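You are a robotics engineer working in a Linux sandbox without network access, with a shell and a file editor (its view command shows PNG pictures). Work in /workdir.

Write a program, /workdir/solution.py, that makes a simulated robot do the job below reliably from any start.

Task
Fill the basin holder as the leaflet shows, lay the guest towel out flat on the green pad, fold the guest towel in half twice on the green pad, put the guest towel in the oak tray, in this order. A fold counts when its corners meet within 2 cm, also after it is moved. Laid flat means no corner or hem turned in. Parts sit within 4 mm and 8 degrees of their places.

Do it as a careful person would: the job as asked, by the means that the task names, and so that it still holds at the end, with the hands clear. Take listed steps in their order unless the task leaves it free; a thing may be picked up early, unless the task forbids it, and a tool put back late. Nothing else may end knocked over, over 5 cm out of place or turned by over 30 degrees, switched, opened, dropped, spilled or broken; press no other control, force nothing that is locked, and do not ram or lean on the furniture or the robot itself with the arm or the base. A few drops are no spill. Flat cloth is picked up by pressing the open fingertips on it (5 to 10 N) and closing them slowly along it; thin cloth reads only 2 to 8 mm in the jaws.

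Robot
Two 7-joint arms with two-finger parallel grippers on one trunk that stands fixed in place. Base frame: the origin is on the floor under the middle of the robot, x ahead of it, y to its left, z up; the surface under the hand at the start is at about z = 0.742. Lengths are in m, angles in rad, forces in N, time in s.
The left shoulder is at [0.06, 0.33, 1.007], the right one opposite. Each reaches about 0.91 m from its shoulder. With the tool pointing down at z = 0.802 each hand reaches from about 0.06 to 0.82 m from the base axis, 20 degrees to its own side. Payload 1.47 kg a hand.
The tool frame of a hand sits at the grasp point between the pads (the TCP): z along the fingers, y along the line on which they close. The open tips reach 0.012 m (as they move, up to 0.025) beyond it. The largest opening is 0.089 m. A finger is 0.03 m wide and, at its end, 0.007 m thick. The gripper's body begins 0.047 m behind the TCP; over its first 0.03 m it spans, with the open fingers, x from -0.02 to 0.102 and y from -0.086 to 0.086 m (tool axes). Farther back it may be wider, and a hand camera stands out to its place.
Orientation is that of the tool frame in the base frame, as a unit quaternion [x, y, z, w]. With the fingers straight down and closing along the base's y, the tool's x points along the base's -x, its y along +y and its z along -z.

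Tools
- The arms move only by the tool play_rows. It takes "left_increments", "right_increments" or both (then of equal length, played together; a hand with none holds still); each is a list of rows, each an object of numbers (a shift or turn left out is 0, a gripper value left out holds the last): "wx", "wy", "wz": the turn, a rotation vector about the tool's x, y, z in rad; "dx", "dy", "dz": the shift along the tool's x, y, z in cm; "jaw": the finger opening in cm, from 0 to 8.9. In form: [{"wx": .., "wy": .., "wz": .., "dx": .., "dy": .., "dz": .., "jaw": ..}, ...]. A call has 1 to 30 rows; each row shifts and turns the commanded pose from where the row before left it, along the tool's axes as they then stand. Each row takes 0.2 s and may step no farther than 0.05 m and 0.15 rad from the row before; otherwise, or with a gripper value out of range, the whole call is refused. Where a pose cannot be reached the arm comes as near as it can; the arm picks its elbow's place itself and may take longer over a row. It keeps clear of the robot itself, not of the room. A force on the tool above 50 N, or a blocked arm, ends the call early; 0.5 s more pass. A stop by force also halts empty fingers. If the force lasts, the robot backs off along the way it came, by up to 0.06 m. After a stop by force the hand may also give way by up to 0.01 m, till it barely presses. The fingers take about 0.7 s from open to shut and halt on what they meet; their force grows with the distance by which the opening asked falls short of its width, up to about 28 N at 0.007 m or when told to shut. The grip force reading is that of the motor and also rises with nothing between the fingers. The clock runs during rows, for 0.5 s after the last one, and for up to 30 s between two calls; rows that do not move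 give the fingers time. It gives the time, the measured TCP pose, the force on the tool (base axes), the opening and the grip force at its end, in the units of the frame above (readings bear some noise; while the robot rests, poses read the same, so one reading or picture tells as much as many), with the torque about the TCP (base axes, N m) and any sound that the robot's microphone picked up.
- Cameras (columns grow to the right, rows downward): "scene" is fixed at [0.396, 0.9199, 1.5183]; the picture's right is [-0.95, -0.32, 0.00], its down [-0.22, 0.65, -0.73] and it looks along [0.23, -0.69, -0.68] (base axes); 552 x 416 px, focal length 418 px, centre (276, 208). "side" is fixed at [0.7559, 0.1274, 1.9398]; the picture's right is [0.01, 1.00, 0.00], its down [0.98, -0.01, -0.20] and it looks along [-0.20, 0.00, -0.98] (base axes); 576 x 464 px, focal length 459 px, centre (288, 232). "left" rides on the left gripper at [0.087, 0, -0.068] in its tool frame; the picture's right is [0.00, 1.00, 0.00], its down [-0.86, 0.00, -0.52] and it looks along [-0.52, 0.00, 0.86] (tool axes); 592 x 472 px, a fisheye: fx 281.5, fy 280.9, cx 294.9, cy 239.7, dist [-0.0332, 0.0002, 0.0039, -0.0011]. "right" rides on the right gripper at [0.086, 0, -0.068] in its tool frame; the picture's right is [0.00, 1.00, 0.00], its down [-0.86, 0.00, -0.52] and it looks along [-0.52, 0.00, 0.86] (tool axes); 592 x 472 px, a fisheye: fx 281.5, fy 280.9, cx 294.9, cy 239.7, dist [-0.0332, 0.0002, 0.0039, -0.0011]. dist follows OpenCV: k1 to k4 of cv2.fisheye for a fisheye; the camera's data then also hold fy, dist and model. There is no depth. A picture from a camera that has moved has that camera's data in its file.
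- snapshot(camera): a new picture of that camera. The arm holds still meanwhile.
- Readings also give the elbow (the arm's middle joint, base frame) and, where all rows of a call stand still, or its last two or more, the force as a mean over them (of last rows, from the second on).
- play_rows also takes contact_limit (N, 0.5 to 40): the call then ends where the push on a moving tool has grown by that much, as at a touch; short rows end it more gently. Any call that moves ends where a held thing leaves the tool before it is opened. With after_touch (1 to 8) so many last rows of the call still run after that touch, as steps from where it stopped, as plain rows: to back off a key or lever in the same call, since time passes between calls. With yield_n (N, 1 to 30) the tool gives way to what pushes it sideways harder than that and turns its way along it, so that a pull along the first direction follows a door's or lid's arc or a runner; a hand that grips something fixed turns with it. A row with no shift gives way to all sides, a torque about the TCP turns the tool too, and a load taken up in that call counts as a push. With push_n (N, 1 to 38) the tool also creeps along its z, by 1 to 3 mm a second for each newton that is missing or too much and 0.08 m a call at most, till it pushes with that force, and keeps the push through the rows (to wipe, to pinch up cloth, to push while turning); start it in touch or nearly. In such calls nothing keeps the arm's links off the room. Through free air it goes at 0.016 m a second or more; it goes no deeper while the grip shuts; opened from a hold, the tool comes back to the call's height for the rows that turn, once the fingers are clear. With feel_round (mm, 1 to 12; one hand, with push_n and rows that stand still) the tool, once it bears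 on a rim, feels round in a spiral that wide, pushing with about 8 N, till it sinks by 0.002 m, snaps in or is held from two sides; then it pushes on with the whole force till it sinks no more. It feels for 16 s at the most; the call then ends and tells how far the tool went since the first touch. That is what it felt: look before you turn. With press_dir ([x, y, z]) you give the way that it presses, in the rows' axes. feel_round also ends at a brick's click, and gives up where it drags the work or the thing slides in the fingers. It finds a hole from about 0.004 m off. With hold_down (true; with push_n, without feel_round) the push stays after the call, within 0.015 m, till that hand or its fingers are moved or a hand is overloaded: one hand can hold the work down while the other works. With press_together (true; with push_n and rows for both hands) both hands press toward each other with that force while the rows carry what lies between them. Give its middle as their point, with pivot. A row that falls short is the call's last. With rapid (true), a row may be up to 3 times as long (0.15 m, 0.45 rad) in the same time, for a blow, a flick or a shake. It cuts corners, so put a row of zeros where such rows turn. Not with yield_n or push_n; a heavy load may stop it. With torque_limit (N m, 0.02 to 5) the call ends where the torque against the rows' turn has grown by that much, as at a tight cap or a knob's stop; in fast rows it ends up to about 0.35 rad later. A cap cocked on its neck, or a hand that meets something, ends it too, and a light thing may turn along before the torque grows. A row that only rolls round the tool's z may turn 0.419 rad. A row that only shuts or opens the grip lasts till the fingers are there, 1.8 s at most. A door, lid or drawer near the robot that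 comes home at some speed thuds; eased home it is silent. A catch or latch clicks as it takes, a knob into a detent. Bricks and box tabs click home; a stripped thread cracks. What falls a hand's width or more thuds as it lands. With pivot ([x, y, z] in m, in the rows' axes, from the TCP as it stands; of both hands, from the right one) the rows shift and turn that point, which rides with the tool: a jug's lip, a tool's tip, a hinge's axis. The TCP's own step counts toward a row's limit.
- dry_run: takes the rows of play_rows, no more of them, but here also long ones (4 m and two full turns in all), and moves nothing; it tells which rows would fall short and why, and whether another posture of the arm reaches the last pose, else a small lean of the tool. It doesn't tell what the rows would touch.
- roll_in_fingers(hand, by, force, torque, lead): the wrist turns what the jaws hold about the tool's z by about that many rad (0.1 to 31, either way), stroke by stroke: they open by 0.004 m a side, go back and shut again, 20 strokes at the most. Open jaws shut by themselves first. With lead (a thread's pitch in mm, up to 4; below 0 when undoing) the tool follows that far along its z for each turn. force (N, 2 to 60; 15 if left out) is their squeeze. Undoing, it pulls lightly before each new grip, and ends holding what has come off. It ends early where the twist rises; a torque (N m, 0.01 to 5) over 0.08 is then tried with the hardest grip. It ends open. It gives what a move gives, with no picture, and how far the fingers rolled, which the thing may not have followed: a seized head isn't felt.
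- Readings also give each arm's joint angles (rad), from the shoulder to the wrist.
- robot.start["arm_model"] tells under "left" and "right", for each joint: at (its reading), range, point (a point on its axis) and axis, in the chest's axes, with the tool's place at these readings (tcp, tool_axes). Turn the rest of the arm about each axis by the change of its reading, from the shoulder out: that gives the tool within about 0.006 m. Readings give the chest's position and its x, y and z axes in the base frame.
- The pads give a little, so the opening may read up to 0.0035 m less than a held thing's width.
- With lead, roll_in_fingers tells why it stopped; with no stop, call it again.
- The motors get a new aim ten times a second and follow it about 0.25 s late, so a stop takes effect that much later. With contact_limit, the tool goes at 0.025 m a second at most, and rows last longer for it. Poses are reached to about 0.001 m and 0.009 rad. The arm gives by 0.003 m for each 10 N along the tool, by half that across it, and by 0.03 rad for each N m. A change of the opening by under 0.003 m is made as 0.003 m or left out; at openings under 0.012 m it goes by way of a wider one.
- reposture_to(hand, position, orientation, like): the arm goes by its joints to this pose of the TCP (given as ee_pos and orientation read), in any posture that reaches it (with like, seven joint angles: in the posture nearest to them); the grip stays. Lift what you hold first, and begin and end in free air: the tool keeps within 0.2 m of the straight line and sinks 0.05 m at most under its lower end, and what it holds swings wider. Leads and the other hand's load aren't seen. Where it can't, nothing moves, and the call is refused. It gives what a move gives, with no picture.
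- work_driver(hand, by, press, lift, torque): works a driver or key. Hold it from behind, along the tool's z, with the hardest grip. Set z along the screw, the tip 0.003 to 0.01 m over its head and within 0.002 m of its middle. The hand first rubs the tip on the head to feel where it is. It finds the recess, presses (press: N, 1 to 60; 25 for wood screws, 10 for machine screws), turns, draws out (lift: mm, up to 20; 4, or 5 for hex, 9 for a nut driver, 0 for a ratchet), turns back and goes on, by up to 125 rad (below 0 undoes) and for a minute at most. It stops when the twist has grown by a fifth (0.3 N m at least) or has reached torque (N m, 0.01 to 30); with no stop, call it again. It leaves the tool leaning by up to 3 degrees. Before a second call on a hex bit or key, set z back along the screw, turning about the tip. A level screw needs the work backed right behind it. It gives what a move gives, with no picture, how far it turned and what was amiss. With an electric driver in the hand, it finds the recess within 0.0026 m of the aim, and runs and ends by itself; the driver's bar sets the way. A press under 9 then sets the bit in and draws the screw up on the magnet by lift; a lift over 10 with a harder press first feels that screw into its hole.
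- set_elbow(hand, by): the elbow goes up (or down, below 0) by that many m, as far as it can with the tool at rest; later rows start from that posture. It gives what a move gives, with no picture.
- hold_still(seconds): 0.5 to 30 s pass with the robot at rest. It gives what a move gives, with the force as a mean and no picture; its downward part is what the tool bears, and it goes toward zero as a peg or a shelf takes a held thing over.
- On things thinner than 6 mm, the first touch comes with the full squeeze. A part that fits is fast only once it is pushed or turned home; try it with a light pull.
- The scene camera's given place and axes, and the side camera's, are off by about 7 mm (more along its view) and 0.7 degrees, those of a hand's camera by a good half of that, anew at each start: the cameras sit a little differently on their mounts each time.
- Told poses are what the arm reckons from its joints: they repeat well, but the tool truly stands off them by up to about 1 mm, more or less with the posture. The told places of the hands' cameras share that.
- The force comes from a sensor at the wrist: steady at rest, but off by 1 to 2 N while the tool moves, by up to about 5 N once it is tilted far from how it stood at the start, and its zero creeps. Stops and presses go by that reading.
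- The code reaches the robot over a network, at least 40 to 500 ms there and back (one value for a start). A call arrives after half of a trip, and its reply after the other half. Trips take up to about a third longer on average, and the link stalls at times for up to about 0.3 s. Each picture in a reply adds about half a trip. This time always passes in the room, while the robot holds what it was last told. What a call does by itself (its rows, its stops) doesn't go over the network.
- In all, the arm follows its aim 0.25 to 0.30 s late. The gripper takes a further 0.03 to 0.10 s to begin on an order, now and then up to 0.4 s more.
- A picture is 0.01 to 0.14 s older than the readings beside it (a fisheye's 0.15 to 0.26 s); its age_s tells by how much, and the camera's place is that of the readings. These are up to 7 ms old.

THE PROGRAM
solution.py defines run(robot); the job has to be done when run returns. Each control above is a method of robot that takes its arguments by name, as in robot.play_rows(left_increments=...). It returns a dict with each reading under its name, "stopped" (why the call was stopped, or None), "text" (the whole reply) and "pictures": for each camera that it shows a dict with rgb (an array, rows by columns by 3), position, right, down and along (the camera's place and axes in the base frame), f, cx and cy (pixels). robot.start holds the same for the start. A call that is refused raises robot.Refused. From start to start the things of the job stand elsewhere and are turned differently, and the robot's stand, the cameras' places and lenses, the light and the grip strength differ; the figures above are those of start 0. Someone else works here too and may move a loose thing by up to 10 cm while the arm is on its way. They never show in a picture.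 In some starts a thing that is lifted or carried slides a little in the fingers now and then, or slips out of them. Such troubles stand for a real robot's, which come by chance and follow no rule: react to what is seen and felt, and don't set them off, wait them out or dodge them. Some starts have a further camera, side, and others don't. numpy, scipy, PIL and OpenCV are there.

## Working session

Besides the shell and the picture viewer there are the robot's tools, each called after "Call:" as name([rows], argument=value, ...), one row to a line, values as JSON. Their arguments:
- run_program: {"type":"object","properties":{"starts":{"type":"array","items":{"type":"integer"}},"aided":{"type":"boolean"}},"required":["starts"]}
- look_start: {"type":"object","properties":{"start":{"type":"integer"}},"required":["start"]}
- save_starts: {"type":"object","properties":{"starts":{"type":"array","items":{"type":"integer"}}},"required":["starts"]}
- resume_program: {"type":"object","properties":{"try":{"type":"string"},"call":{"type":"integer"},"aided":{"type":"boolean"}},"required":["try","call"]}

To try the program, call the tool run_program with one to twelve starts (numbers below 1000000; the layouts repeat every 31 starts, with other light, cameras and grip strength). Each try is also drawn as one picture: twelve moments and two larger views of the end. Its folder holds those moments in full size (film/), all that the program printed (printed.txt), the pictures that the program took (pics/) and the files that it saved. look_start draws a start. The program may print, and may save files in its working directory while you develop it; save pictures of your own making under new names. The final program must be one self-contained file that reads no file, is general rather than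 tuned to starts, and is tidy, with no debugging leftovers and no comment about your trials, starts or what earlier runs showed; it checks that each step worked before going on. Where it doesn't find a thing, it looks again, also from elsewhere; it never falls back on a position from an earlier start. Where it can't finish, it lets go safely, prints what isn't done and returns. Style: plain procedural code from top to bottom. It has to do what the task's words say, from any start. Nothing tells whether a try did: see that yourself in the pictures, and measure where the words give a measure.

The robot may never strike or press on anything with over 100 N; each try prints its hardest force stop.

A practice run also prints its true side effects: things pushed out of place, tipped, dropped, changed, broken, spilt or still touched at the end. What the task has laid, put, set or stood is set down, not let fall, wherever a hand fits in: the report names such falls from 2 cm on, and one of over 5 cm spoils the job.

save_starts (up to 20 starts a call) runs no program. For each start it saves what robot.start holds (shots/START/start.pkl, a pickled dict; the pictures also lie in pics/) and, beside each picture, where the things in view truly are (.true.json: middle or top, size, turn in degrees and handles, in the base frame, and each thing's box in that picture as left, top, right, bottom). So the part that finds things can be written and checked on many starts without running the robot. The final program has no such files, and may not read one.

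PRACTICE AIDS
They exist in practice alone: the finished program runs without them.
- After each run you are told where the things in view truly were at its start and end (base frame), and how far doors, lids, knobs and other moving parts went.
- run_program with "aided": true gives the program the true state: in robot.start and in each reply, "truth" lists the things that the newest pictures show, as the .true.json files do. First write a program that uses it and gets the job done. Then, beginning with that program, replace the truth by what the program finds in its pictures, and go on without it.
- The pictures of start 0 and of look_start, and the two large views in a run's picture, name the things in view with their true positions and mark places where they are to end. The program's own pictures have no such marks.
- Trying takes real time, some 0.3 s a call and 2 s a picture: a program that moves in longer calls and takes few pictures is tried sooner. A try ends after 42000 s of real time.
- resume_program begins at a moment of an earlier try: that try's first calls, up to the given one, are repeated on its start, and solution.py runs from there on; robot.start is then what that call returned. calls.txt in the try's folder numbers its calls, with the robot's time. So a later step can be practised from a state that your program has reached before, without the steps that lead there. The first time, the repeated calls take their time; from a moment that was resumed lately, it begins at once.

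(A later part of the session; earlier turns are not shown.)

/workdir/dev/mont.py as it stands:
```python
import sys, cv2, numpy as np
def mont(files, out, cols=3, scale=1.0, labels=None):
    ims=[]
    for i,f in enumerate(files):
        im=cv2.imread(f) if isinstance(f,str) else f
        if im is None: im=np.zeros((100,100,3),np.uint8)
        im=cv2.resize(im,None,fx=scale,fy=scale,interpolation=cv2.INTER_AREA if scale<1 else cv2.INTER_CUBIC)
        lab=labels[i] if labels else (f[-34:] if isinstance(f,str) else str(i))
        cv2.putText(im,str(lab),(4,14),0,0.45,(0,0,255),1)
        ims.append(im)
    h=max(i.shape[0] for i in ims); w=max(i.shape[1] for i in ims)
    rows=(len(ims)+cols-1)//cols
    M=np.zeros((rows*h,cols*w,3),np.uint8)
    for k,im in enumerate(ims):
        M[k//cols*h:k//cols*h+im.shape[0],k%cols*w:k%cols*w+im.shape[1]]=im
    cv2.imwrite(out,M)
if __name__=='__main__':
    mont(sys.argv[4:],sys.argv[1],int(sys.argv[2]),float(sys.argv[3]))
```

Call:
run_program(starts=[1,2,3,13,15,16,19,26], aided=true)

```text
start 1: the program ran to its end; ended at 62 s after 27 calls; force stops 0; side effects: none; picture: runs/006_start1/film.png
truly, at the start (base frame, m): basin holder middle [0.63, 0.32, 0.755], turned 174.0 degrees; toothbrush tube middle [0.857, 0.379, 0.79], turned -126.0 degrees; tooth beaker middle [0.556, 0.471, 0.783], turned -85.0 degrees; mouthwash bottle middle [0.7, 0.47, 0.782], turned -135.0 degrees; hand cream bottle middle [0.476, 0.45, 0.782], turned -165.0 degrees; wrapped soap middle [0.637, 0.478, 0.762], turned 85.0 degrees; guest towel middle [0.626, -0.018, 0.764], its own corners [[0.511, -0.042, 0.745], [0.615, -0.096, 0.745], [0.759, -0.117, 0.745], [0.531, -0.035, 0.787]], 26% lying open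; green pad top [0.678, 0.0, 0.742], turned -90.0 degrees; towel tray top [0.638, -0.39, 0.746], turned -90.0 degrees; oak tray middle [0.638, -0.39, 0.754], turned -90.0 degrees
truly, at the end (base frame, m): basin holder middle [0.63, 0.32, 0.755], turned 174.0 degrees; toothbrush tube middle [0.857, 0.379, 0.79], turned -126.0 degrees; tooth beaker middle [0.556, 0.471, 0.783], turned -85.0 degrees; mouthwash bottle middle [0.7, 0.47, 0.782], turned -135.0 degrees; hand cream bottle middle [0.476, 0.45, 0.782], turned -165.0 degrees; wrapped soap middle [0.637, 0.478, 0.762], turned 85.0 degrees; guest towel middle [0.521, -0.081, 0.755], its own corners [[0.506, 0.15, 0.745], [0.477, 0.086, 0.745], [0.398, -0.194, 0.761], [0.638, -0.232, 0.745]], 43% lying open; green pad top [0.678, 0.0, 0.742], turned -90.0 degrees; towel tray top [0.638, -0.39, 0.746], turned -90.0 degrees; oak tray middle [0.638, -0.39, 0.754], turned -90.0 degrees
0.743]] 0.33 0.936 {}
[32.3/228] down l [0.608, 0.033, 0.77] F[0.7, 0.8, 7.3] o40.8 r [0.611, -0.36, 0.931] F[-0.3, 0.3, -0.2] o6.8
       [[0.607, 0.051, 0.745], [0.596, -0.003, 0.756], [0.628, -0.373, 0.915], [0.611, -0.277, 0.743]] 0.33 0.937 {}
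[35.2/262] shut l [0.608, 0.034, 0.773] F[-2.8, 3.0, 12.8] o6.5 r [0.61, -0.36, 0.931] F[-0.2, 0.5, -0.4] o6.8
       [[0.606, 0.053, 0.746], [0.606, -0.003, 0.76], [0.628, -0.373, 0.915], [0.611, -0.277, 0.743]] 0.31 0.937 {}
[38.5/299] diag l [0.728, 0.158, 1.021] F[0.1, -0.1, -0.3] o3.9 r [0.728, -0.29, 1.03] F[0.1, 0.6, -0.3] o7.3
       [[0.732, 0.177, 0.994], [0.716, 0.113, 0.965], [0.748, -0.302, 1.017], [0.698, -0.202, 0.816]] 0.24 1.035 {}
[42.5/344] W l [0.487, 0.131, 0.8] F[0.1, 0.0, -0.1] o3.9 r [0.488, -0.31, 0.83] F[0.1, 0.5, -0.4] o7.3
       [[0.486, 0.151, 0.773], [0.477, 0.086, 0.745], [0.505, -0.322, 0.815], [0.639, -0.227, 0.745]] 0.38 0.836 {}
[46.2/378] look l [0.627, 0.03, 0.981] F[0.3, 0.2, 0.1] o40.0 r [0.488, -0.31, 0.83] F[0.0, 0.4, -0.5] o7.3
       [[0.491, 0.146, 0.745], [0.477, 0.086, 0.745], [0.505, -0.322, 0.815], [0.639, -0.228, 0.745]] 0.39 0.836 {}
[49.5/417] down l [0.496, 0.081, 0.774] F[-7.7, 1.1, 22.1] o43.9 r [0.487, -0.31, 0.83] F[0.1, 0.3, -0.6] o7.3
       [[0.491, 0.145, 0.745], [0.477, 0.086, 0.744], [0.505, -0.322, 0.815], [0.639, -0.228, 0.745]] 0.4 0.836 {}
[52.3/457] shut l [0.498, 0.079, 0.777] F[-5.0, -0.7, 23.6] o2.9 r [0.487, -0.31, 0.83] F[0.1, 0.7, -0.7] o7.3
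       [[0.508, 0.141, 0.758], [0.477, 0.086, 0.743], [0.505, -0.322, 0.815], [0.638, -0.229, 0.745]] 0.4 0.836 {}
   ! play_rows stopped in row 4 (left hand): the held thing left the tool; the commanded pose is now the measured one
   stopped: stopped in row 4 (left hand): the held thing left the tool; the commanded pose is now the measured one
[53.7/475] edge l [0.507, 0.086, 0.869] F[0.3, 0.2, 0.1] o0.0 r [0.557, -0.288, 0.89] F[-0.2, 0.2, -0.7] o6.8
       [[0.506, 0.149, 0.745], [0.477, 0.086, 0.746], [0.575, -0.3, 0.876], [0.638, -0.229, 0.745]] 0.33 0.895 {}
[57.1/511] laid l [0.508, 0.16, 0.775] F[0.4, 0.1, 0.0] o0.0 r [0.509, -0.23, 0.778] F[1.0, -0.3, 4.1] o4.7
       [[0.506, 0.149, 0.745], [0.477, 0.086, 0.745], [0.527, -0.243, 0.762], [0.638, -0.23, 0.745]] 0.38 0.795 {}
[61.2/546] look l [0.579, 0.099, 1.0] F[0.3, 0.3, 0.2] o40.0 r [0.577, -0.201, 1.0] F[0.0, 0.1, 0.0] o39.5
       [[0.506, 0.15, 0.745], [0.477, 0.086, 0.745], [0.398, -0.194, 0.761], [0.638, -0.232, 0.745]] 0.43 0.801 {}

start 2: the program ran to its end; ended at 71 s after 27 calls; force stops 0; side effects: none; picture: runs/006_start2/film.png
truly, at the start (base frame, m): basin holder middle [0.614, 0.261, 0.755], turned -1.0 degrees; toothbrush tube middle [0.815, 0.367, 0.79], turned -60.0 degrees; tooth beaker middle [0.547, 0.507, 0.783], turned -5.0 degrees; mouthwash bottle middle [0.77, 0.438, 0.782], turned -53.0 degrees; hand cream bottle middle [0.461, 0.385, 0.782], turned 97.0 degrees; wrapped soap middle [0.632, 0.404, 0.762], turned 103.0 degrees; guest towel middle [0.594, -0.033, 0.764], its own corners [[0.475, -0.03, 0.745], [0.566, -0.099, 0.745], [0.742, -0.119, 0.745], [0.503, -0.047, 0.793]], 26% lying open; green pad top [0.628, -0.05, 0.742], turned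 -90.0 degrees; towel tray top [0.588, -0.44, 0.746], turned -90.0 degrees; oak tray middle [0.588, -0.44, 0.754], turned -90.0 degrees
truly, at the end (base frame, m): basin holder middle [0.614, 0.261, 0.755], turned -1.0 degrees; toothbrush tube middle [0.815, 0.367, 0.79], turned -60.0 degrees; tooth beaker middle [0.547, 0.507, 0.783], turned -5.0 degrees; mouthwash bottle middle [0.77, 0.438, 0.782], turned -53.0 degrees; hand cream bottle middle [0.461, 0.385, 0.782], turned 97.0 degrees; wrapped soap middle [0.632, 0.404, 0.762], turned 103.0 degrees; guest towel middle [0.542, -0.097, 0.75], its own corners [[0.709, 0.092, 0.745], [0.46, 0.122, 0.752], [0.453, -0.294, 0.76], [0.566, -0.311, 0.744]], 76% lying open; green pad top [0.628, -0.05, 0.742], turned -90.0 degrees; towel tray top [0.588, -0.44, 0.746], turned -90.0 degrees; oak tray middle [0.588, -0.44, 0.754], turned -90.0 degrees
 0.15 1.252 {}
[26.1/177] laid l [0.508, 0.03, 0.949] F[0.0, 0.5, -0.2] o88.7 r [0.559, -0.406, 0.929] F[0.3, 0.8, -0.1] o4.0
       [[0.511, 0.028, 0.745], [0.559, -0.124, 0.744], [0.578, -0.417, 0.903], [0.498, -0.292, 0.749]] 0.38 0.933 {}
[30.2/213] down l [0.514, 0.01, 0.769] F[-2.9, 2.0, 7.6] o38.9 r [0.559, -0.407, 0.929] F[0.3, -0.1, -0.4] o4.0
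       [[0.511, 0.028, 0.745], [0.559, -0.124, 0.744], [0.577, -0.418, 0.903], [0.497, -0.292, 0.749]] 0.38 0.933 {}
[37.6/302] shut l [0.516, 0.009, 0.77] F[1.6, -1.0, 6.0] o6.8 r [0.559, -0.407, 0.929] F[0.5, 0.0, -0.3] o4.0
       [[0.514, 0.026, 0.755], [0.559, -0.124, 0.744], [0.578, -0.418, 0.902], [0.498, -0.293, 0.749]] 0.36 0.933 {}
[40.2/330] diag l [0.678, 0.108, 1.025] F[-0.1, -0.1, -0.5] o5.9 r [0.678, -0.338, 1.03] F[0.4, 0.4, 0.0] o4.0
       [[0.675, 0.125, 1.01], [0.678, -0.011, 0.779], [0.696, -0.349, 1.003], [0.646, -0.218, 0.847]] 0.27 1.033 {}
[43.5/365] W l [0.437, 0.08, 0.8] F[0.0, 0.1, 0.1] o5.9 r [0.439, -0.361, 0.83] F[1.0, 0.4, 0.0] o4.0
       [[0.435, 0.097, 0.786], [0.649, -0.035, 0.748], [0.458, -0.371, 0.804], [0.561, -0.245, 0.745]] 0.52 0.834 {}
[47.7/400] look l [0.577, -0.019, 0.981] F[-0.3, 0.3, -0.2] o40.0 r [0.439, -0.361, 0.83] F[0.9, 0.4, -0.4] o4.0
       [[0.411, 0.09, 0.752], [0.649, -0.035, 0.748], [0.457, -0.371, 0.804], [0.561, -0.245, 0.745]] 0.53 0.834 {}
[51.8/437] down l [0.632, -0.04, 0.769] F[-3.8, 1.8, 7.2] o40.9 r [0.439, -0.361, 0.83] F[0.8, 0.2, -0.1] o4.0
       [[0.411, 0.09, 0.752], [0.649, -0.035, 0.748], [0.457, -0.371, 0.804], [0.561, -0.245, 0.745]] 0.53 0.834 {}
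[59.1/507] shut l [0.634, -0.04, 0.77] F[-0.4, 0.1, 6.3] o4.9 r [0.439, -0.36, 0.83] F[1.1, 0.7, -0.2] o4.0
       [[0.42, 0.094, 0.746], [0.654, -0.033, 0.751], [0.457, -0.371, 0.804], [0.561, -0.245, 0.745]] 0.52 0.834 {}
[63.1/550] edge l [0.685, 0.11, 1.044] F[-0.2, -0.6, -0.4] o2.3 r [0.688, -0.281, 1.05] F[0.4, 1.0, -0.2] o4.0
       [[0.697, 0.095, 0.756], [0.705, 0.116, 1.029], [0.706, -0.292, 1.023], [0.636, -0.317, 0.844]] 0.15 1.054 {}
[66.5/597] laid l [0.458, 0.11, 0.775] F[-0.2, -0.8, -0.1] o2.3 r [0.458, -0.28, 0.776] F[2.3, 1.2, 3.2] o4.0
       [[0.709, 0.092, 0.745], [0.475, 0.116, 0.758], [0.477, -0.29, 0.75], [0.566, -0.311, 0.744]] 0.73 0.78 {}
[70.5/627] look l [0.528, 0.05, 1.0] F[-0.1, -0.1, -0.1] o40.3 r [0.527, -0.251, 1.001] F[0.3, 0.3, 0.5] o40.0
       [[0.709, 0.092, 0.745], [0.46, 0.122, 0.752], [0.453, -0.294, 0.76], [0.566, -0.311, 0.744]] 0.76 0.778 {}

start 3: the program ran to its end; ended at 65 s after 27 calls; force stops 0; side effects: none; picture: runs/006_start3/film.png
truly, at the start (base frame, m): basin holder middle [0.633, 0.54, 0.755], turned -75.0 degrees; toothbrush tube middle [0.741, 0.345, 0.79], turned -95.0 degrees; tooth beaker middle [0.805, 0.382, 0.783], turned -81.0 degrees; mouthwash bottle middle [0.481, 0.598, 0.782], turned -58.0 degrees; hand cream bottle middle [0.493, 0.514, 0.782], turned 172.0 degrees; wrapped soap middle [0.494, 0.384, 0.762], turned 156.0 degrees; guest towel middle [0.576, 0.003, 0.764], its own corners [[0.483, -0.06, 0.745], [0.587, -0.071, 0.749], [0.727, -0.05, 0.749], [0.512, -0.042, 0.802]], 26% lying open; green pad top [0.628, 0.05, 0.742], turned -90.0 degrees; towel tray top [0.588, -0.34, 0.746], turned -90.0 degrees; oak tray middle [0.588, -0.34, 0.754], turned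 -90.0 degrees
truly, at the end (base frame, m): basin holder middle [0.633, 0.54, 0.755], turned -75.0 degrees; toothbrush tube middle [0.741, 0.345, 0.79], turned -95.0 degrees; tooth beaker middle [0.805, 0.382, 0.783], turned -81.0 degrees; mouthwash bottle middle [0.481, 0.598, 0.782], turned -58.0 degrees; hand cream bottle middle [0.493, 0.514, 0.782], turned 172.0 degrees; wrapped soap middle [0.494, 0.384, 0.762], turned 156.0 degrees; guest towel middle [0.527, 0.026, 0.747], its own corners [[0.623, 0.25, 0.745], [0.493, 0.222, 0.751], [0.427, -0.196, 0.781], [0.657, -0.182, 0.745]], 82% lying open; green pad top [0.628, 0.05, 0.742], turned -90.0 degrees; towel tray top [0.588, -0.34, 0.746], turned -90.0 degrees; oak tray middle [0.588, -0.34, 0.754], turned -90.0 degrees
53, 0.99]] 0.12 1.249 {}
[28.2/202] laid l [0.508, 0.13, 0.949] F[-0.5, 0.5, -0.4] o88.8 r [0.559, -0.308, 0.926] F[0.2, 0.2, -0.3] o4.3
       [[0.557, 0.142, 0.745], [0.545, -0.014, 0.745], [0.575, -0.314, 0.913], [0.635, -0.186, 0.745]] 0.48 0.913 {}
[32.4/244] down l [0.558, 0.124, 0.769] F[-2.1, 1.5, 8.9] o40.5 r [0.559, -0.308, 0.927] F[0.0, 0.2, -0.7] o4.3
       [[0.557, 0.143, 0.745], [0.545, -0.014, 0.745], [0.575, -0.314, 0.913], [0.635, -0.186, 0.745]] 0.48 0.913 {}
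[35.4/279] shut l [0.56, 0.124, 0.77] F[-0.4, 0.4, 8.2] o4.1 r [0.559, -0.308, 0.927] F[0.1, 0.3, -0.6] o4.3
       [[0.559, 0.141, 0.757], [0.545, -0.014, 0.745], [0.575, -0.314, 0.913], [0.635, -0.186, 0.745]] 0.46 0.913 {}
[37.6/305] diag l [0.676, 0.21, 1.023] F[-0.1, -0.1, -0.6] o4.1 r [0.678, -0.239, 1.03] F[0.1, 0.4, -0.5] o4.3
       [[0.675, 0.227, 1.01], [0.681, 0.083, 0.79], [0.694, -0.244, 1.017], [0.67, -0.138, 0.78]] 0.2 1.017 {}
[40.8/341] W l [0.439, 0.18, 0.8] F[-0.1, 0.5, 0.2] o4.1 r [0.436, -0.26, 0.831] F[0.0, 0.3, 0.0] o4.3
       [[0.438, 0.197, 0.787], [0.621, 0.059, 0.745], [0.453, -0.266, 0.818], [0.611, -0.161, 0.745]] 0.51 0.818 {}
[45.0/376] look l [0.578, 0.079, 0.979] F[0.5, 0.4, 0.1] o40.0 r [0.437, -0.26, 0.831] F[0.3, 0.4, 0.0] o4.3
       [[0.419, 0.201, 0.757], [0.621, 0.058, 0.745], [0.453, -0.266, 0.818], [0.611, -0.161, 0.745]] 0.52 0.818 {}
[48.4/409] down l [0.604, 0.053, 0.77] F[-1.0, 1.4, 11.4] o41.3 r [0.437, -0.26, 0.831] F[0.0, 0.3, -0.2] o4.3
       [[0.423, 0.202, 0.757], [0.614, 0.056, 0.745], [0.453, -0.266, 0.818], [0.611, -0.161, 0.745]] 0.52 0.818 {}
[55.8/508] shut l [0.605, 0.051, 0.771] F[1.3, -1.7, 10.3] o8.4 r [0.437, -0.26, 0.831] F[0.6, 0.8, -0.3] o4.3
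       [[0.443, 0.204, 0.752], [0.616, 0.056, 0.744], [0.453, -0.266, 0.818], [0.611, -0.161, 0.745]] 0.51 0.818 {}
[58.2/537] edge l [0.687, 0.209, 1.042] F[-0.8, -3.4, 0.2] o5.9 r [0.688, -0.178, 1.05] F[0.2, 3.6, 0.0] o4.3
       [[0.666, 0.251, 0.802], [0.712, 0.222, 1.004], [0.704, -0.184, 1.038], [0.707, -0.17, 0.79]] 0.17 1.038 {}
[61.6/592] laid l [0.461, 0.211, 0.777] F[0.8, -5.3, 0.9] o6.5 r [0.464, -0.179, 0.778] F[3.5, 5.6, 3.4] o4.3
       [[0.623, 0.25, 0.745], [0.499, 0.217, 0.75], [0.48, -0.185, 0.765], [0.657, -0.182, 0.745]] 0.8 0.765 {}
[65.2/629] look l [0.529, 0.149, 1.001] F[0.0, 0.7, -0.2] o39.7 r [0.529, -0.15, 1.0] F[0.2, 0.0, -0.4] o39.2
       [[0.623, 0.25, 0.745], [0.493, 0.222, 0.751], [0.427, -0.196, 0.781], [0.657, -0.182, 0.745]] 0.82 0.781 {}

start 13: the program ran to its end; ended at 73 s after 27 calls; force stops 0; side effects: none; picture: runs/006_start13/film.png
truly, at the start (base frame, m): basin holder middle [0.563, 0.431, 0.755], turned -172.0 degrees; toothbrush tube middle [0.713, 0.548, 0.79], turned -65.0 degrees; tooth beaker middle [0.808, 0.38, 0.783], turned -133.0 degrees; mouthwash bottle middle [0.425, 0.547, 0.782], turned -13.0 degrees; hand cream bottle middle [0.595, 0.564, 0.782], turned -95.0 degrees; wrapped soap middle [0.644, 0.538, 0.762], turned 164.0 degrees; guest towel middle [0.645, 0.107, 0.763], its own corners [[0.529, 0.129, 0.745], [0.616, 0.033, 0.746], [0.756, -0.021, 0.745], [0.547, 0.109, 0.793]], 27% lying open; green pad top [0.628, 0.1, 0.742], turned -90.0 degrees; towel tray top [0.588, -0.29, 0.746], turned -90.0 degrees; oak tray middle [0.588, -0.29, 0.754], turned -90.0 degrees
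truly, at the end (base frame, m): basin holder middle [0.563, 0.431, 0.755], turned -172.0 degrees; toothbrush tube middle [0.713, 0.548, 0.79], turned -65.0 degrees; tooth beaker middle [0.808, 0.38, 0.783], turned -133.0 degrees; mouthwash bottle middle [0.425, 0.547, 0.782], turned -13.0 degrees; hand cream bottle middle [0.595, 0.564, 0.782], turned -95.0 degrees; wrapped soap middle [0.644, 0.538, 0.762], turned 164.0 degrees; guest towel middle [0.507, 0.021, 0.752], its own corners [[0.436, 0.251, 0.745], [0.677, 0.117, 0.745], [0.413, -0.139, 0.745], [0.599, -0.121, 0.745]], 54% lying open; green pad top [0.628, 0.1, 0.742], turned -90.0 degrees; towel tray top [0.588, -0.29, 0.746], turned -90.0 degrees; oak tray middle [0.588, -0.29, 0.754], turned -90.0 degrees
9 0.921 {}
[33.2/236] down l [0.544, 0.182, 0.768] F[0.7, 0.6, 6.8] o39.3 r [0.559, -0.259, 0.928] F[0.5, 0.4, -0.2] o3.9
       [[0.541, 0.199, 0.745], [0.505, 0.056, 0.745], [0.572, -0.274, 0.902], [0.524, -0.152, 0.745]] 0.39 0.921 {}
[41.0/331] shut l [0.546, 0.183, 0.769] F[4.5, 0.6, 6.6] o8.3 r [0.559, -0.259, 0.928] F[0.5, 0.3, -0.2] o3.9
       [[0.545, 0.197, 0.759], [0.505, 0.056, 0.745], [0.572, -0.274, 0.902], [0.524, -0.152, 0.745]] 0.38 0.921 {}
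[43.5/358] diag l [0.677, 0.258, 1.022] F[-0.2, -0.3, -0.6] o4.4 r [0.678, -0.19, 1.03] F[0.3, 0.5, -0.7] o3.9
       [[0.676, 0.273, 1.011], [0.692, 0.149, 0.767], [0.691, -0.206, 1.004], [0.676, -0.097, 0.805]] 0.23 1.023 {}
[46.8/392] W l [0.439, 0.229, 0.799] F[0.1, 0.1, -0.3] o4.4 r [0.438, -0.208, 0.83] F[0.4, 0.5, -0.5] o3.9
       [[0.438, 0.244, 0.788], [0.664, 0.121, 0.748], [0.451, -0.224, 0.804], [0.599, -0.12, 0.745]] 0.54 0.823 {}
[50.9/427] look l [0.578, 0.13, 0.98] F[0.0, -0.2, 0.0] o40.3 r [0.438, -0.209, 0.829] F[0.6, 0.3, -0.3] o3.9
       [[0.419, 0.243, 0.747], [0.664, 0.121, 0.748], [0.451, -0.225, 0.803], [0.599, -0.121, 0.745]] 0.56 0.822 {}
[55.5/469] down l [0.647, 0.115, 0.769] F[-3.5, 2.0, 9.0] o40.8 r [0.438, -0.209, 0.83] F[0.9, 0.5, 0.0] o3.9
       [[0.419, 0.243, 0.747], [0.664, 0.121, 0.746], [0.451, -0.224, 0.804], [0.599, -0.121, 0.745]] 0.56 0.822 {}
[62.3/560] shut l [0.649, 0.115, 0.77] F[-0.3, 0.7, 8.9] o7.3 r [0.438, -0.209, 0.83] F[1.1, 0.7, -0.1] o3.9
       [[0.436, 0.25, 0.745], [0.671, 0.121, 0.747], [0.451, -0.224, 0.804], [0.599, -0.121, 0.745]] 0.55 0.822 {}
   ! play_rows stopped in row 4 (left hand): the held thing left the tool; the commanded pose is now the measured one
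   stopped: stopped in row 4 (left hand): the held thing left the tool; the commanded pose is now the measured one
[64.0/584] edge l [0.652, 0.135, 0.887] F[0.0, -0.1, -0.1] o0.0 r [0.536, -0.178, 0.916] F[0.5, 0.2, -0.3] o3.9
       [[0.436, 0.25, 0.745], [0.677, 0.117, 0.745], [0.55, -0.193, 0.89], [0.599, -0.121, 0.745]] 0.45 0.909 {}
[67.6/635] laid l [0.458, 0.26, 0.774] F[0.0, 0.1, -0.1] o0.0 r [0.462, -0.13, 0.779] F[4.6, -1.5, 6.5] o3.9
       [[0.436, 0.251, 0.745], [0.677, 0.117, 0.745], [0.474, -0.145, 0.753], [0.599, -0.121, 0.745]] 0.52 0.794 {}
[72.1/674] look l [0.528, 0.201, 0.999] F[-0.2, 0.2, -0.4] o40.0 r [0.528, -0.101, 1.0] F[0.2, 0.0, -0.1] o40.0
       [[0.436, 0.251, 0.745], [0.677, 0.117, 0.745], [0.413, -0.139, 0.745], [0.599, -0.121, 0.745]] 0.54 0.799 {}

start 15: the program ran to its end; ended at 65 s after 27 calls; force stops 0; side effects: none; picture: runs/006_start15/film.png
truly, at the start (base frame, m): basin holder middle [0.619, 0.394, 0.755], turned 2.0 degrees; toothbrush tube middle [0.693, 0.471, 0.79], turned -67.0 degrees; tooth beaker middle [0.581, 0.526, 0.783], turned 59.0 degrees; mouthwash bottle middle [0.8, 0.494, 0.782], turned 94.0 degrees; hand cream bottle middle [0.442, 0.441, 0.782], turned -25.0 degrees; wrapped soap middle [0.701, 0.574, 0.762], turned 36.0 degrees; guest towel middle [0.596, 0.002, 0.764], its own corners [[0.487, 0.036, 0.745], [0.571, -0.069, 0.745], [0.7, -0.135, 0.746], [0.5, 0.007, 0.781]], 26% lying open; green pad top [0.628, 0.05, 0.742], turned -90.0 degrees; towel tray top [0.588, -0.34, 0.746], turned -90.0 degrees; oak tray middle [0.588, -0.34, 0.754], turned -90.0 degrees
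truly, at the end (base frame, m): basin holder middle [0.619, 0.394, 0.755], turned 2.0 degrees; toothbrush tube middle [0.693, 0.471, 0.79], turned -67.0 degrees; tooth beaker middle [0.581, 0.526, 0.783], turned 59.0 degrees; mouthwash bottle middle [0.8, 0.494, 0.782], turned 94.0 degrees; hand cream bottle middle [0.442, 0.441, 0.782], turned -25.0 degrees; wrapped soap middle [0.701, 0.574, 0.762], turned 36.0 degrees; guest towel middle [0.525, 0.017, 0.749], its own corners [[0.672, 0.221, 0.745], [0.468, 0.227, 0.768], [0.465, -0.194, 0.761], [0.577, -0.196, 0.745]], 74% lying open; green pad top [0.628, 0.05, 0.742], turned -90.0 degrees; towel tray top [0.588, -0.34, 0.746], turned -90.0 degrees; oak tray middle [0.588, -0.34, 0.754], turned -90.0 degrees
[0.583, 0.168, 1.037]] 0.13 1.265 {}
[26.6/153] laid l [0.508, 0.13, 0.95] F[0.7, -0.4, 0.8] o88.8 r [0.557, -0.31, 0.93] F[-0.2, 0.4, 0.0] o5.9
       [[0.499, 0.128, 0.745], [0.583, 0.003, 0.745], [0.569, -0.325, 0.915], [0.569, -0.221, 0.755]] 0.41 0.939 {}
[30.6/188] down l [0.502, 0.11, 0.77] F[-2.1, 0.6, 12.4] o40.3 r [0.557, -0.31, 0.93] F[-0.3, 0.2, -0.5] o5.9
       [[0.499, 0.128, 0.745], [0.583, 0.003, 0.745], [0.569, -0.325, 0.915], [0.569, -0.221, 0.755]] 0.41 0.94 {}
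[33.3/216] shut l [0.5, 0.111, 0.77] F[-8.1, 2.1, 16.0] o7.3 r [0.557, -0.31, 0.93] F[-0.2, 0.3, -0.6] o5.9
       [[0.5, 0.129, 0.746], [0.582, 0.003, 0.745], [0.568, -0.325, 0.915], [0.569, -0.221, 0.755]] 0.39 0.94 {}
[35.7/241] diag l [0.677, 0.213, 1.023] F[0.0, -0.4, 0.2] o3.6 r [0.679, -0.24, 1.03] F[-0.1, 0.3, -0.5] o5.9
       [[0.677, 0.232, 0.991], [0.712, 0.127, 0.863], [0.69, -0.255, 1.015], [0.687, -0.149, 0.817]] 0.31 1.039 {}
[39.0/273] W l [0.438, 0.179, 0.8] F[0.3, -0.1, -0.2] o3.6 r [0.438, -0.258, 0.829] F[0.1, 0.3, -0.4] o5.9
       [[0.439, 0.198, 0.768], [0.597, 0.105, 0.745], [0.45, -0.273, 0.814], [0.599, -0.18, 0.745]] 0.47 0.839 {}
[42.5/302] look l [0.578, 0.081, 0.98] F[0.7, -0.5, 0.0] o39.6 r [0.439, -0.258, 0.829] F[0.1, 0.1, -0.5] o5.9
       [[0.456, 0.204, 0.745], [0.597, 0.105, 0.745], [0.45, -0.273, 0.814], [0.599, -0.18, 0.745]] 0.47 0.839 {}
[46.7/337] down l [0.581, 0.099, 0.769] F[-1.5, 0.7, 7.5] o40.3 r [0.439, -0.258, 0.829] F[0.0, 0.0, -0.4] o5.9
       [[0.456, 0.204, 0.745], [0.597, 0.105, 0.745], [0.45, -0.273, 0.814], [0.599, -0.18, 0.745]] 0.48 0.839 {}
[54.0/414] shut l [0.582, 0.096, 0.771] F[0.9, -3.6, 8.7] o7.9 r [0.439, -0.258, 0.829] F[0.1, 0.2, -0.5] o5.9
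       [[0.456, 0.204, 0.745], [0.601, 0.103, 0.745], [0.45, -0.273, 0.814], [0.599, -0.18, 0.745]] 0.47 0.839 {}
[56.5/437] edge l [0.687, 0.21, 1.043] F[0.7, -0.8, -0.7] o2.6 r [0.688, -0.181, 1.05] F[0.0, 0.6, -0.6] o5.9
       [[0.684, 0.216, 0.779], [0.694, 0.223, 1.004], [0.7, -0.196, 1.035], [0.669, -0.203, 0.832]] 0.21 1.06 {}
[59.9/471] laid l [0.463, 0.211, 0.778] F[4.0, 1.6, 5.0] o3.3 r [0.459, -0.18, 0.774] F[0.4, 0.5, -0.3] o5.9
       [[0.672, 0.221, 0.745], [0.477, 0.225, 0.75], [0.47, -0.195, 0.76], [0.577, -0.196, 0.745]] 0.73 0.784 {}
[64.3/505] look l [0.528, 0.15, 1.0] F[0.4, -0.8, 1.0] o39.9 r [0.527, -0.15, 1.001] F[-0.2, 0.0, -0.6] o39.9
       [[0.672, 0.221, 0.745], [0.468, 0.227, 0.768], [0.465, -0.194, 0.761], [0.577, -0.196, 0.745]] 0.74 0.773 {}

start 16: the program ran to its end; ended at 70 s after 27 calls; force stops 0; side effects: none; picture: runs/006_start16/film.png
truly, at the start (base frame, m): basin holder middle [0.487, 0.376, 0.755], turned 169.0 degrees; toothbrush tube middle [0.742, 0.298, 0.79], turned -118.0 degrees; tooth beaker middle [0.516, 0.526, 0.783], turned 95.0 degrees; mouthwash bottle middle [0.663, 0.332, 0.782], turned -37.0 degrees; hand cream bottle middle [0.7, 0.453, 0.782], turned -178.0 degrees; wrapped soap middle [0.732, 0.384, 0.762], turned 84.0 degrees; guest towel middle [0.595, -0.053, 0.765], its own corners [[0.478, -0.033, 0.745], [0.563, -0.124, 0.745], [0.707, -0.17, 0.745], [0.496, -0.054, 0.779]], 26% lying open; green pad top [0.578, 0.0, 0.742], turned -90.0 degrees; towel tray top [0.538, -0.39, 0.746], turned -90.0 degrees; oak tray middle [0.538, -0.39, 0.754], turned -90.0 degrees
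truly, at the end (base frame, m): basin holder middle [0.487, 0.376, 0.755], turned 169.0 degrees; toothbrush tube middle [0.742, 0.298, 0.79], turned -118.0 degrees; tooth beaker middle [0.516, 0.526, 0.783], turned 95.0 degrees; mouthwash bottle middle [0.663, 0.332, 0.782], turned -37.0 degrees; hand cream bottle middle [0.7, 0.453, 0.782], turned -178.0 degrees; wrapped soap middle [0.732, 0.384, 0.762], turned 84.0 degrees; guest towel middle [0.444, -0.092, 0.753], its own corners [[0.376, 0.148, 0.755], [0.596, 0.007, 0.745], [0.398, -0.253, 0.77], [0.508, -0.238, 0.745]], 49% lying open; green pad top [0.578, 0.0, 0.742], turned -90.0 degrees; towel tray top [0.538, -0.39, 0.746], turned -90.0 degrees; oak tray middle [0.538, -0.39, 0.754], turned -90.0 degrees
 0.46 0.926 {}
[32.3/238] down l [0.467, 0.053, 0.768] F[-0.6, 1.5, 7.2] o40.3 r [0.508, -0.359, 0.93] F[-0.2, -0.1, -0.4] o6.4
       [[0.464, 0.071, 0.745], [0.479, -0.086, 0.745], [0.52, -0.371, 0.92], [0.501, -0.279, 0.743]] 0.46 0.926 {}
[39.9/321] shut l [0.468, 0.052, 0.769] F[0.6, -0.7, 8.0] o8.8 r [0.508, -0.359, 0.93] F[-0.3, -0.2, -0.6] o6.4
       [[0.466, 0.068, 0.758], [0.479, -0.086, 0.745], [0.52, -0.371, 0.92], [0.501, -0.279, 0.743]] 0.43 0.926 {}
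[43.0/351] diag l [0.628, 0.161, 1.024] F[0.3, -0.2, -0.4] o4.0 r [0.627, -0.29, 1.03] F[-0.1, 0.1, -0.4] o6.4
       [[0.626, 0.178, 1.014], [0.634, 0.04, 0.789], [0.639, -0.302, 1.02], [0.601, -0.204, 0.811]] 0.24 1.026 {}
[46.3/385] W l [0.389, 0.129, 0.798] F[0.3, 0.2, -0.3] o4.0 r [0.388, -0.311, 0.83] F[0.4, 0.2, -0.2] o6.4
       [[0.387, 0.145, 0.788], [0.591, 0.014, 0.747], [0.4, -0.323, 0.82], [0.524, -0.212, 0.745]] 0.52 0.826 {}
[50.2/419] look l [0.529, 0.029, 0.98] F[0.5, -0.3, -0.9] o40.0 r [0.388, -0.311, 0.83] F[0.4, 0.2, -0.3] o6.4
       [[0.372, 0.147, 0.761], [0.591, 0.014, 0.747], [0.4, -0.323, 0.82], [0.524, -0.212, 0.745]] 0.53 0.825 {}
[53.7/451] down l [0.574, 0.009, 0.768] F[-2.8, 1.9, 6.6] o40.8 r [0.388, -0.311, 0.83] F[0.1, 0.2, -0.3] o6.4
       [[0.372, 0.147, 0.761], [0.591, 0.014, 0.745], [0.4, -0.323, 0.82], [0.524, -0.212, 0.745]] 0.52 0.826 {}
[61.3/551] shut l [0.575, 0.008, 0.769] F[0.1, -0.1, 6.6] o8.0 r [0.388, -0.311, 0.83] F[0.7, 0.7, -0.4] o6.7
       [[0.374, 0.148, 0.758], [0.597, 0.011, 0.745], [0.4, -0.323, 0.819], [0.524, -0.212, 0.745]] 0.52 0.826 {}
   ! play_rows stopped in row 3 (left hand): the held thing left the tool; the commanded pose is now the measured one
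   stopped: stopped in row 3 (left hand): the held thing left the tool; the commanded pose is now the measured one
[62.5/568] edge l [0.576, 0.014, 0.859] F[0.5, -0.1, -0.2] o0.0 r [0.459, -0.288, 0.892] F[0.1, -0.1, -0.3] o6.4
       [[0.374, 0.148, 0.758], [0.596, 0.007, 0.745], [0.471, -0.299, 0.882], [0.524, -0.212, 0.745]] 0.46 0.888 {}
[65.4/604] laid l [0.408, 0.16, 0.776] F[0.3, 0.1, -0.1] o0.0 r [0.407, -0.23, 0.776] F[0.7, -0.2, 1.5] o6.4
       [[0.373, 0.148, 0.757], [0.596, 0.007, 0.745], [0.419, -0.242, 0.766], [0.517, -0.223, 0.745]] 0.49 0.793 {}
[69.5/638] look l [0.479, 0.1, 1.001] F[0.4, -0.4, -0.7] o40.0 r [0.478, -0.201, 1.0] F[-0.2, 0.7, -0.1] o39.7
       [[0.376, 0.148, 0.755], [0.596, 0.007, 0.745], [0.398, -0.253, 0.77], [0.508, -0.238, 0.745]] 0.49 0.801 {}

start 19: the program ran to its end; ended at 71 s after 27 calls; force stops 0; side effects: none; picture: runs/006_start19/film.png
truly, at the start (base frame, m): basin holder middle [0.633, 0.42, 0.755], turned 95.0 degrees; toothbrush tube middle [0.669, 0.208, 0.79], turned -112.0 degrees; tooth beaker middle [0.462, 0.415, 0.783], turned 83.0 degrees; mouthwash bottle middle [0.781, 0.233, 0.782], turned -68.0 degrees; hand cream bottle middle [0.616, 0.199, 0.782], turned -146.0 degrees; wrapped soap middle [0.724, 0.232, 0.762], turned 175.0 degrees; guest towel middle [0.604, -0.027, 0.764], its own corners [[0.491, -0.037, 0.745], [0.589, -0.102, 0.745], [0.704, -0.155, 0.745], [0.519, -0.04, 0.809]], 26% lying open; green pad top [0.628, -0.1, 0.742], turned -90.0 degrees; towel tray top [0.588, -0.49, 0.746], turned -90.0 degrees
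truly, at the end (base frame, m): basin holder middle [0.633, 0.42, 0.755], turned 95.0 degrees; toothbrush tube middle [0.669, 0.208, 0.79], turned -112.0 degrees; tooth beaker middle [0.462, 0.415, 0.783], turned 83.0 degrees; mouthwash bottle middle [0.781, 0.233, 0.782], turned -68.0 degrees; hand cream bottle middle [0.616, 0.199, 0.782], turned -146.0 degrees; wrapped soap middle [0.724, 0.232, 0.762], turned 175.0 degrees; guest towel middle [0.553, -0.135, 0.748], its own corners [[0.707, 0.07, 0.745], [0.437, 0.061, 0.752], [0.457, -0.34, 0.776], [0.578, -0.322, 0.746]], 79% lying open; green pad top [0.628, -0.1, 0.742], turned -90.0 degrees; towel tray top [0.588, -0.49, 0.746], turned -90.0 degrees; oak tray middle [0.588, -0.49, 0.754], turned -90.0 degrees
.15 1.255 {}
[27.3/171] laid l [0.509, -0.02, 0.949] F[-0.3, -0.2, 0.0] o88.9 r [0.559, -0.46, 0.928] F[0.4, 0.1, -0.4] o5.9
       [[0.543, -0.008, 0.745], [0.507, -0.123, 0.745], [0.573, -0.475, 0.914], [0.508, -0.368, 0.743]] 0.43 0.927 {}
[31.7/208] down l [0.546, -0.026, 0.769] F[-1.8, 1.3, 6.7] o37.6 r [0.559, -0.46, 0.93] F[0.5, 0.0, -0.6] o5.9
       [[0.543, -0.008, 0.745], [0.507, -0.123, 0.745], [0.573, -0.475, 0.915], [0.508, -0.368, 0.743]] 0.43 0.928 {}
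[39.3/286] shut l [0.548, -0.026, 0.77] F[2.3, -0.2, 5.4] o5.9 r [0.559, -0.46, 0.93] F[0.3, 0.2, -0.5] o5.9
       [[0.547, -0.008, 0.753], [0.508, -0.123, 0.745], [0.573, -0.475, 0.915], [0.508, -0.368, 0.743]] 0.4 0.928 {}
[41.9/311] diag l [0.679, 0.059, 1.023] F[0.1, -0.3, -0.5] o5.5 r [0.678, -0.39, 1.029] F[0.2, 0.5, -0.4] o5.9
       [[0.68, 0.076, 1.005], [0.638, -0.051, 0.779], [0.692, -0.405, 1.015], [0.64, -0.301, 0.811]] 0.26 1.028 {}
[45.9/350] W l [0.44, 0.03, 0.8] F[0.1, -0.1, -0.3] o5.5 r [0.438, -0.409, 0.831] F[0.4, 0.3, -0.6] o5.9
       [[0.439, 0.049, 0.783], [0.631, -0.066, 0.746], [0.451, -0.425, 0.817], [0.581, -0.302, 0.745]] 0.47 0.83 {}
[49.3/376] look l [0.579, -0.07, 0.98] F[0.2, -0.2, -0.3] o39.6 r [0.438, -0.41, 0.831] F[0.3, 0.5, -0.5] o5.9
       [[0.405, 0.037, 0.75], [0.631, -0.066, 0.746], [0.452, -0.425, 0.817], [0.581, -0.302, 0.745]] 0.48 0.83 {}
[53.1/410] down l [0.614, -0.072, 0.769] F[-2.9, 1.5, 10.4] o40.5 r [0.437, -0.41, 0.832] F[0.4, 0.2, -0.5] o5.9
       [[0.405, 0.037, 0.75], [0.639, -0.072, 0.746], [0.451, -0.425, 0.817], [0.581, -0.302, 0.745]] 0.49 0.83 {}
[60.1/493] shut l [0.615, -0.074, 0.771] F[-0.3, -1.5, 10.5] o8.4 r [0.437, -0.41, 0.831] F[0.5, 0.1, -0.6] o5.9
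       [[0.407, 0.038, 0.751], [0.643, -0.071, 0.744], [0.451, -0.425, 0.817], [0.581, -0.302, 0.745]] 0.48 0.83 {}
[62.6/524] edge l [0.689, 0.061, 1.041] F[0.0, -0.4, 0.1] o4.4 r [0.688, -0.328, 1.05] F[0.6, 0.2, -0.7] o5.9
       [[0.677, 0.067, 0.772], [0.722, 0.063, 1.022], [0.702, -0.344, 1.036], [0.651, -0.334, 0.835]] 0.18 1.049 {}
[66.2/572] laid l [0.458, 0.059, 0.775] F[0.6, -0.1, 0.7] o4.0 r [0.459, -0.33, 0.775] F[1.4, 0.3, 0.7] o6.4
       [[0.706, 0.07, 0.745], [0.488, 0.063, 0.757], [0.473, -0.345, 0.761], [0.578, -0.322, 0.747]] 0.78 0.774 {}
[70.5/606] look l [0.529, 0.0, 1.001] F[-0.2, 0.1, -0.1] o40.0 r [0.528, -0.3, 1.0] F[0.1, -0.2, 0.1] o40.5
       [[0.707, 0.07, 0.745], [0.437, 0.061, 0.752], [0.457, -0.34, 0.776], [0.578, -0.322, 0.746]] 0.79 0.776 {}

start 26: the program ran to its end; ended at 60 s after 27 calls; force stops 0; side effects: none; picture: runs/006_start26/film.png
truly, at the start (base frame, m): basin holder middle [0.576, 0.256, 0.755], turned 4.0 degrees; toothbrush tube middle [0.691, 0.353, 0.79], turned -60.0 degrees; tooth beaker middle [0.613, 0.443, 0.783], turned 42.0 degrees; mouthwash bottle middle [0.769, 0.254, 0.782], turned 46.0 degrees; hand cream bottle middle [0.596, 0.351, 0.782], turned -32.0 degrees; wrapped soap middle [0.831, 0.374, 0.762], turned 86.0 degrees; guest towel middle [0.665, -0.075, 0.764], its own corners [[0.568, -0.132, 0.745], [0.661, -0.153, 0.751], [0.811, -0.154, 0.747], [0.582, -0.107, 0.798]], 27% lying open; green pad top [0.678, -0.05, 0.742], turned -90.0 degrees; towel tray top [0.638, -0.44, 0.746], turned -90.0 degrees; oak tray middle [0.638, -0.44, 0.754], turned -90.0 degrees
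truly, at the end (base frame, m): basin holder middle [0.576, 0.256, 0.755], turned 4.0 degrees; toothbrush tube middle [0.691, 0.353, 0.79], turned -60.0 degrees; tooth beaker middle [0.613, 0.443, 0.783], turned 42.0 degrees; mouthwash bottle middle [0.769, 0.254, 0.782], turned 46.0 degrees; hand cream bottle middle [0.596, 0.351, 0.782], turned -32.0 degrees; wrapped soap middle [0.831, 0.374, 0.762], turned 86.0 degrees; guest towel middle [0.616, 0.123, 0.761], its own corners [[0.602, 0.181, 0.745], [0.734, 0.021, 0.745], [0.62, 0.134, 0.765], [0.645, 0.149, 0.784]], 28% lying open; green pad top [0.678, -0.05, 0.742], turned -90.0 degrees; towel tray top [0.638, -0.44, 0.746], turned -90.0 degrees; oak tray middle [0.638, -0.44, 0.754], turned -90.0 degrees
 -0.107, 0.798]] 0.27 0.8 {}
[20.9/77] laid l [0.559, 0.03, 0.95] F[0.2, 0.2, 0.1] o88.8 r [0.61, -0.411, 0.931] F[-0.1, 0.3, 0.4] o0.0
       [[0.568, -0.132, 0.745], [0.661, -0.153, 0.75], [0.818, -0.145, 0.747], [0.582, -0.107, 0.798]] 0.27 0.8 {}
[24.1/103] down l [0.588, -0.132, 0.774] F[-4.9, 5.0, 16.6] o42.0 r [0.61, -0.411, 0.931] F[-0.3, 0.1, 0.0] o0.0
       [[0.568, -0.13, 0.744], [0.661, -0.154, 0.749], [0.818, -0.145, 0.747], [0.585, -0.111, 0.75]] 0.27 0.796 {}
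[27.0/142] shut l [0.591, -0.126, 0.776] F[-5.9, 14.9, 21.4] o11.5 r [0.61, -0.411, 0.931] F[-0.5, -0.2, 0.0] o0.0
       [[0.569, -0.132, 0.744], [0.661, -0.154, 0.75], [0.818, -0.145, 0.747], [0.587, -0.113, 0.75]] 0.26 0.796 {}
[30.7/185] diag l [0.731, 0.105, 1.01] F[0.1, 0.2, -0.3] o6.0 r [0.729, -0.34, 1.029] F[0.2, -0.1, -0.1] o0.0
       [[0.719, 0.093, 0.95], [0.79, -0.01, 0.797], [0.788, -0.141, 0.745], [0.758, 0.008, 0.752]] 0.17 1.003 {}
[34.4/227] W l [0.488, 0.082, 0.8] F[0.2, 0.0, -0.2] o6.0 r [0.489, -0.36, 0.829] F[-0.1, -0.2, 0.1] o0.0
       [[0.476, 0.089, 0.75], [0.71, -0.01, 0.781], [0.799, -0.131, 0.748], [0.747, 0.014, 0.747]] 0.29 0.798 {}
[37.6/244] look l [0.628, -0.019, 0.981] F[-0.1, 0.3, -0.5] o40.0 r [0.489, -0.36, 0.829] F[-0.2, -0.1, -0.2] o0.0
       [[0.47, 0.093, 0.745], [0.712, -0.01, 0.78], [0.799, -0.131, 0.748], [0.748, 0.015, 0.746]] 0.31 0.797 {}
[42.6/289] down l [0.732, 0.004, 0.779] F[-6.6, 5.3, 17.9] o40.8 r [0.488, -0.36, 0.83] F[0.0, 0.0, 0.0] o0.0
       [[0.47, 0.093, 0.745], [0.711, -0.011, 0.774], [0.799, -0.13, 0.747], [0.753, 0.015, 0.744]] 0.32 0.787 {}
[50.2/398] shut l [0.733, 0.004, 0.778] F[-3.9, 3.2, 15.1] o6.5 r [0.488, -0.36, 0.83] F[-0.2, -0.2, -0.2] o0.0
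       [[0.47, 0.093, 0.745], [0.71, -0.014, 0.776], [0.797, -0.129, 0.746], [0.753, 0.015, 0.744]] 0.32 0.792 {}
[52.8/425] edge l [0.737, 0.11, 1.036] F[-0.6, 0.3, -0.2] o5.6 r [0.738, -0.281, 1.05] F[0.2, 0.1, 0.1] o0.0
       [[0.602, 0.181, 0.745], [0.73, 0.016, 0.745], [0.738, 0.094, 0.866], [0.791, 0.125, 0.915]] 0.23 1.036 {}
[56.1/464] laid l [0.508, 0.109, 0.776] F[0.7, 0.1, 1.3] o5.6 r [0.508, -0.28, 0.777] F[-0.3, -0.1, -0.2] o0.0
       [[0.602, 0.181, 0.745], [0.734, 0.021, 0.745], [0.619, 0.134, 0.764], [0.644, 0.148, 0.786]] 0.27 0.798 {}
[59.7/489] look l [0.578, 0.049, 1.0] F[-0.6, 0.7, 0.2] o39.6 r [0.579, -0.249, 1.0] F[0.2, 0.3, -0.3] o40.0
       [[0.602, 0.181, 0.745], [0.734, 0.021, 0.745], [0.62, 0.134, 0.765], [0.645, 0.149, 0.784]] 0.28 0.798 {}
```

```bash
cd /workdir; ls runs
```

```text
003_start0
004_start0
004_start1
004_start3
005_start0
005_start17
006_start1
006_start13
006_start15
006_start16
006_start19
006_start2
006_start26
006_start3
```

```bash
cd /workdir
f=""; for s in 2 13 16; do f="$f $(ls runs/006_start$s/pics/*.png | tail -6 | sed -n '1p;3p;4p;5p')"; done; python3 dev/mont.py v/m1.png 4 0.8 $f
```

```text
(no output)
```

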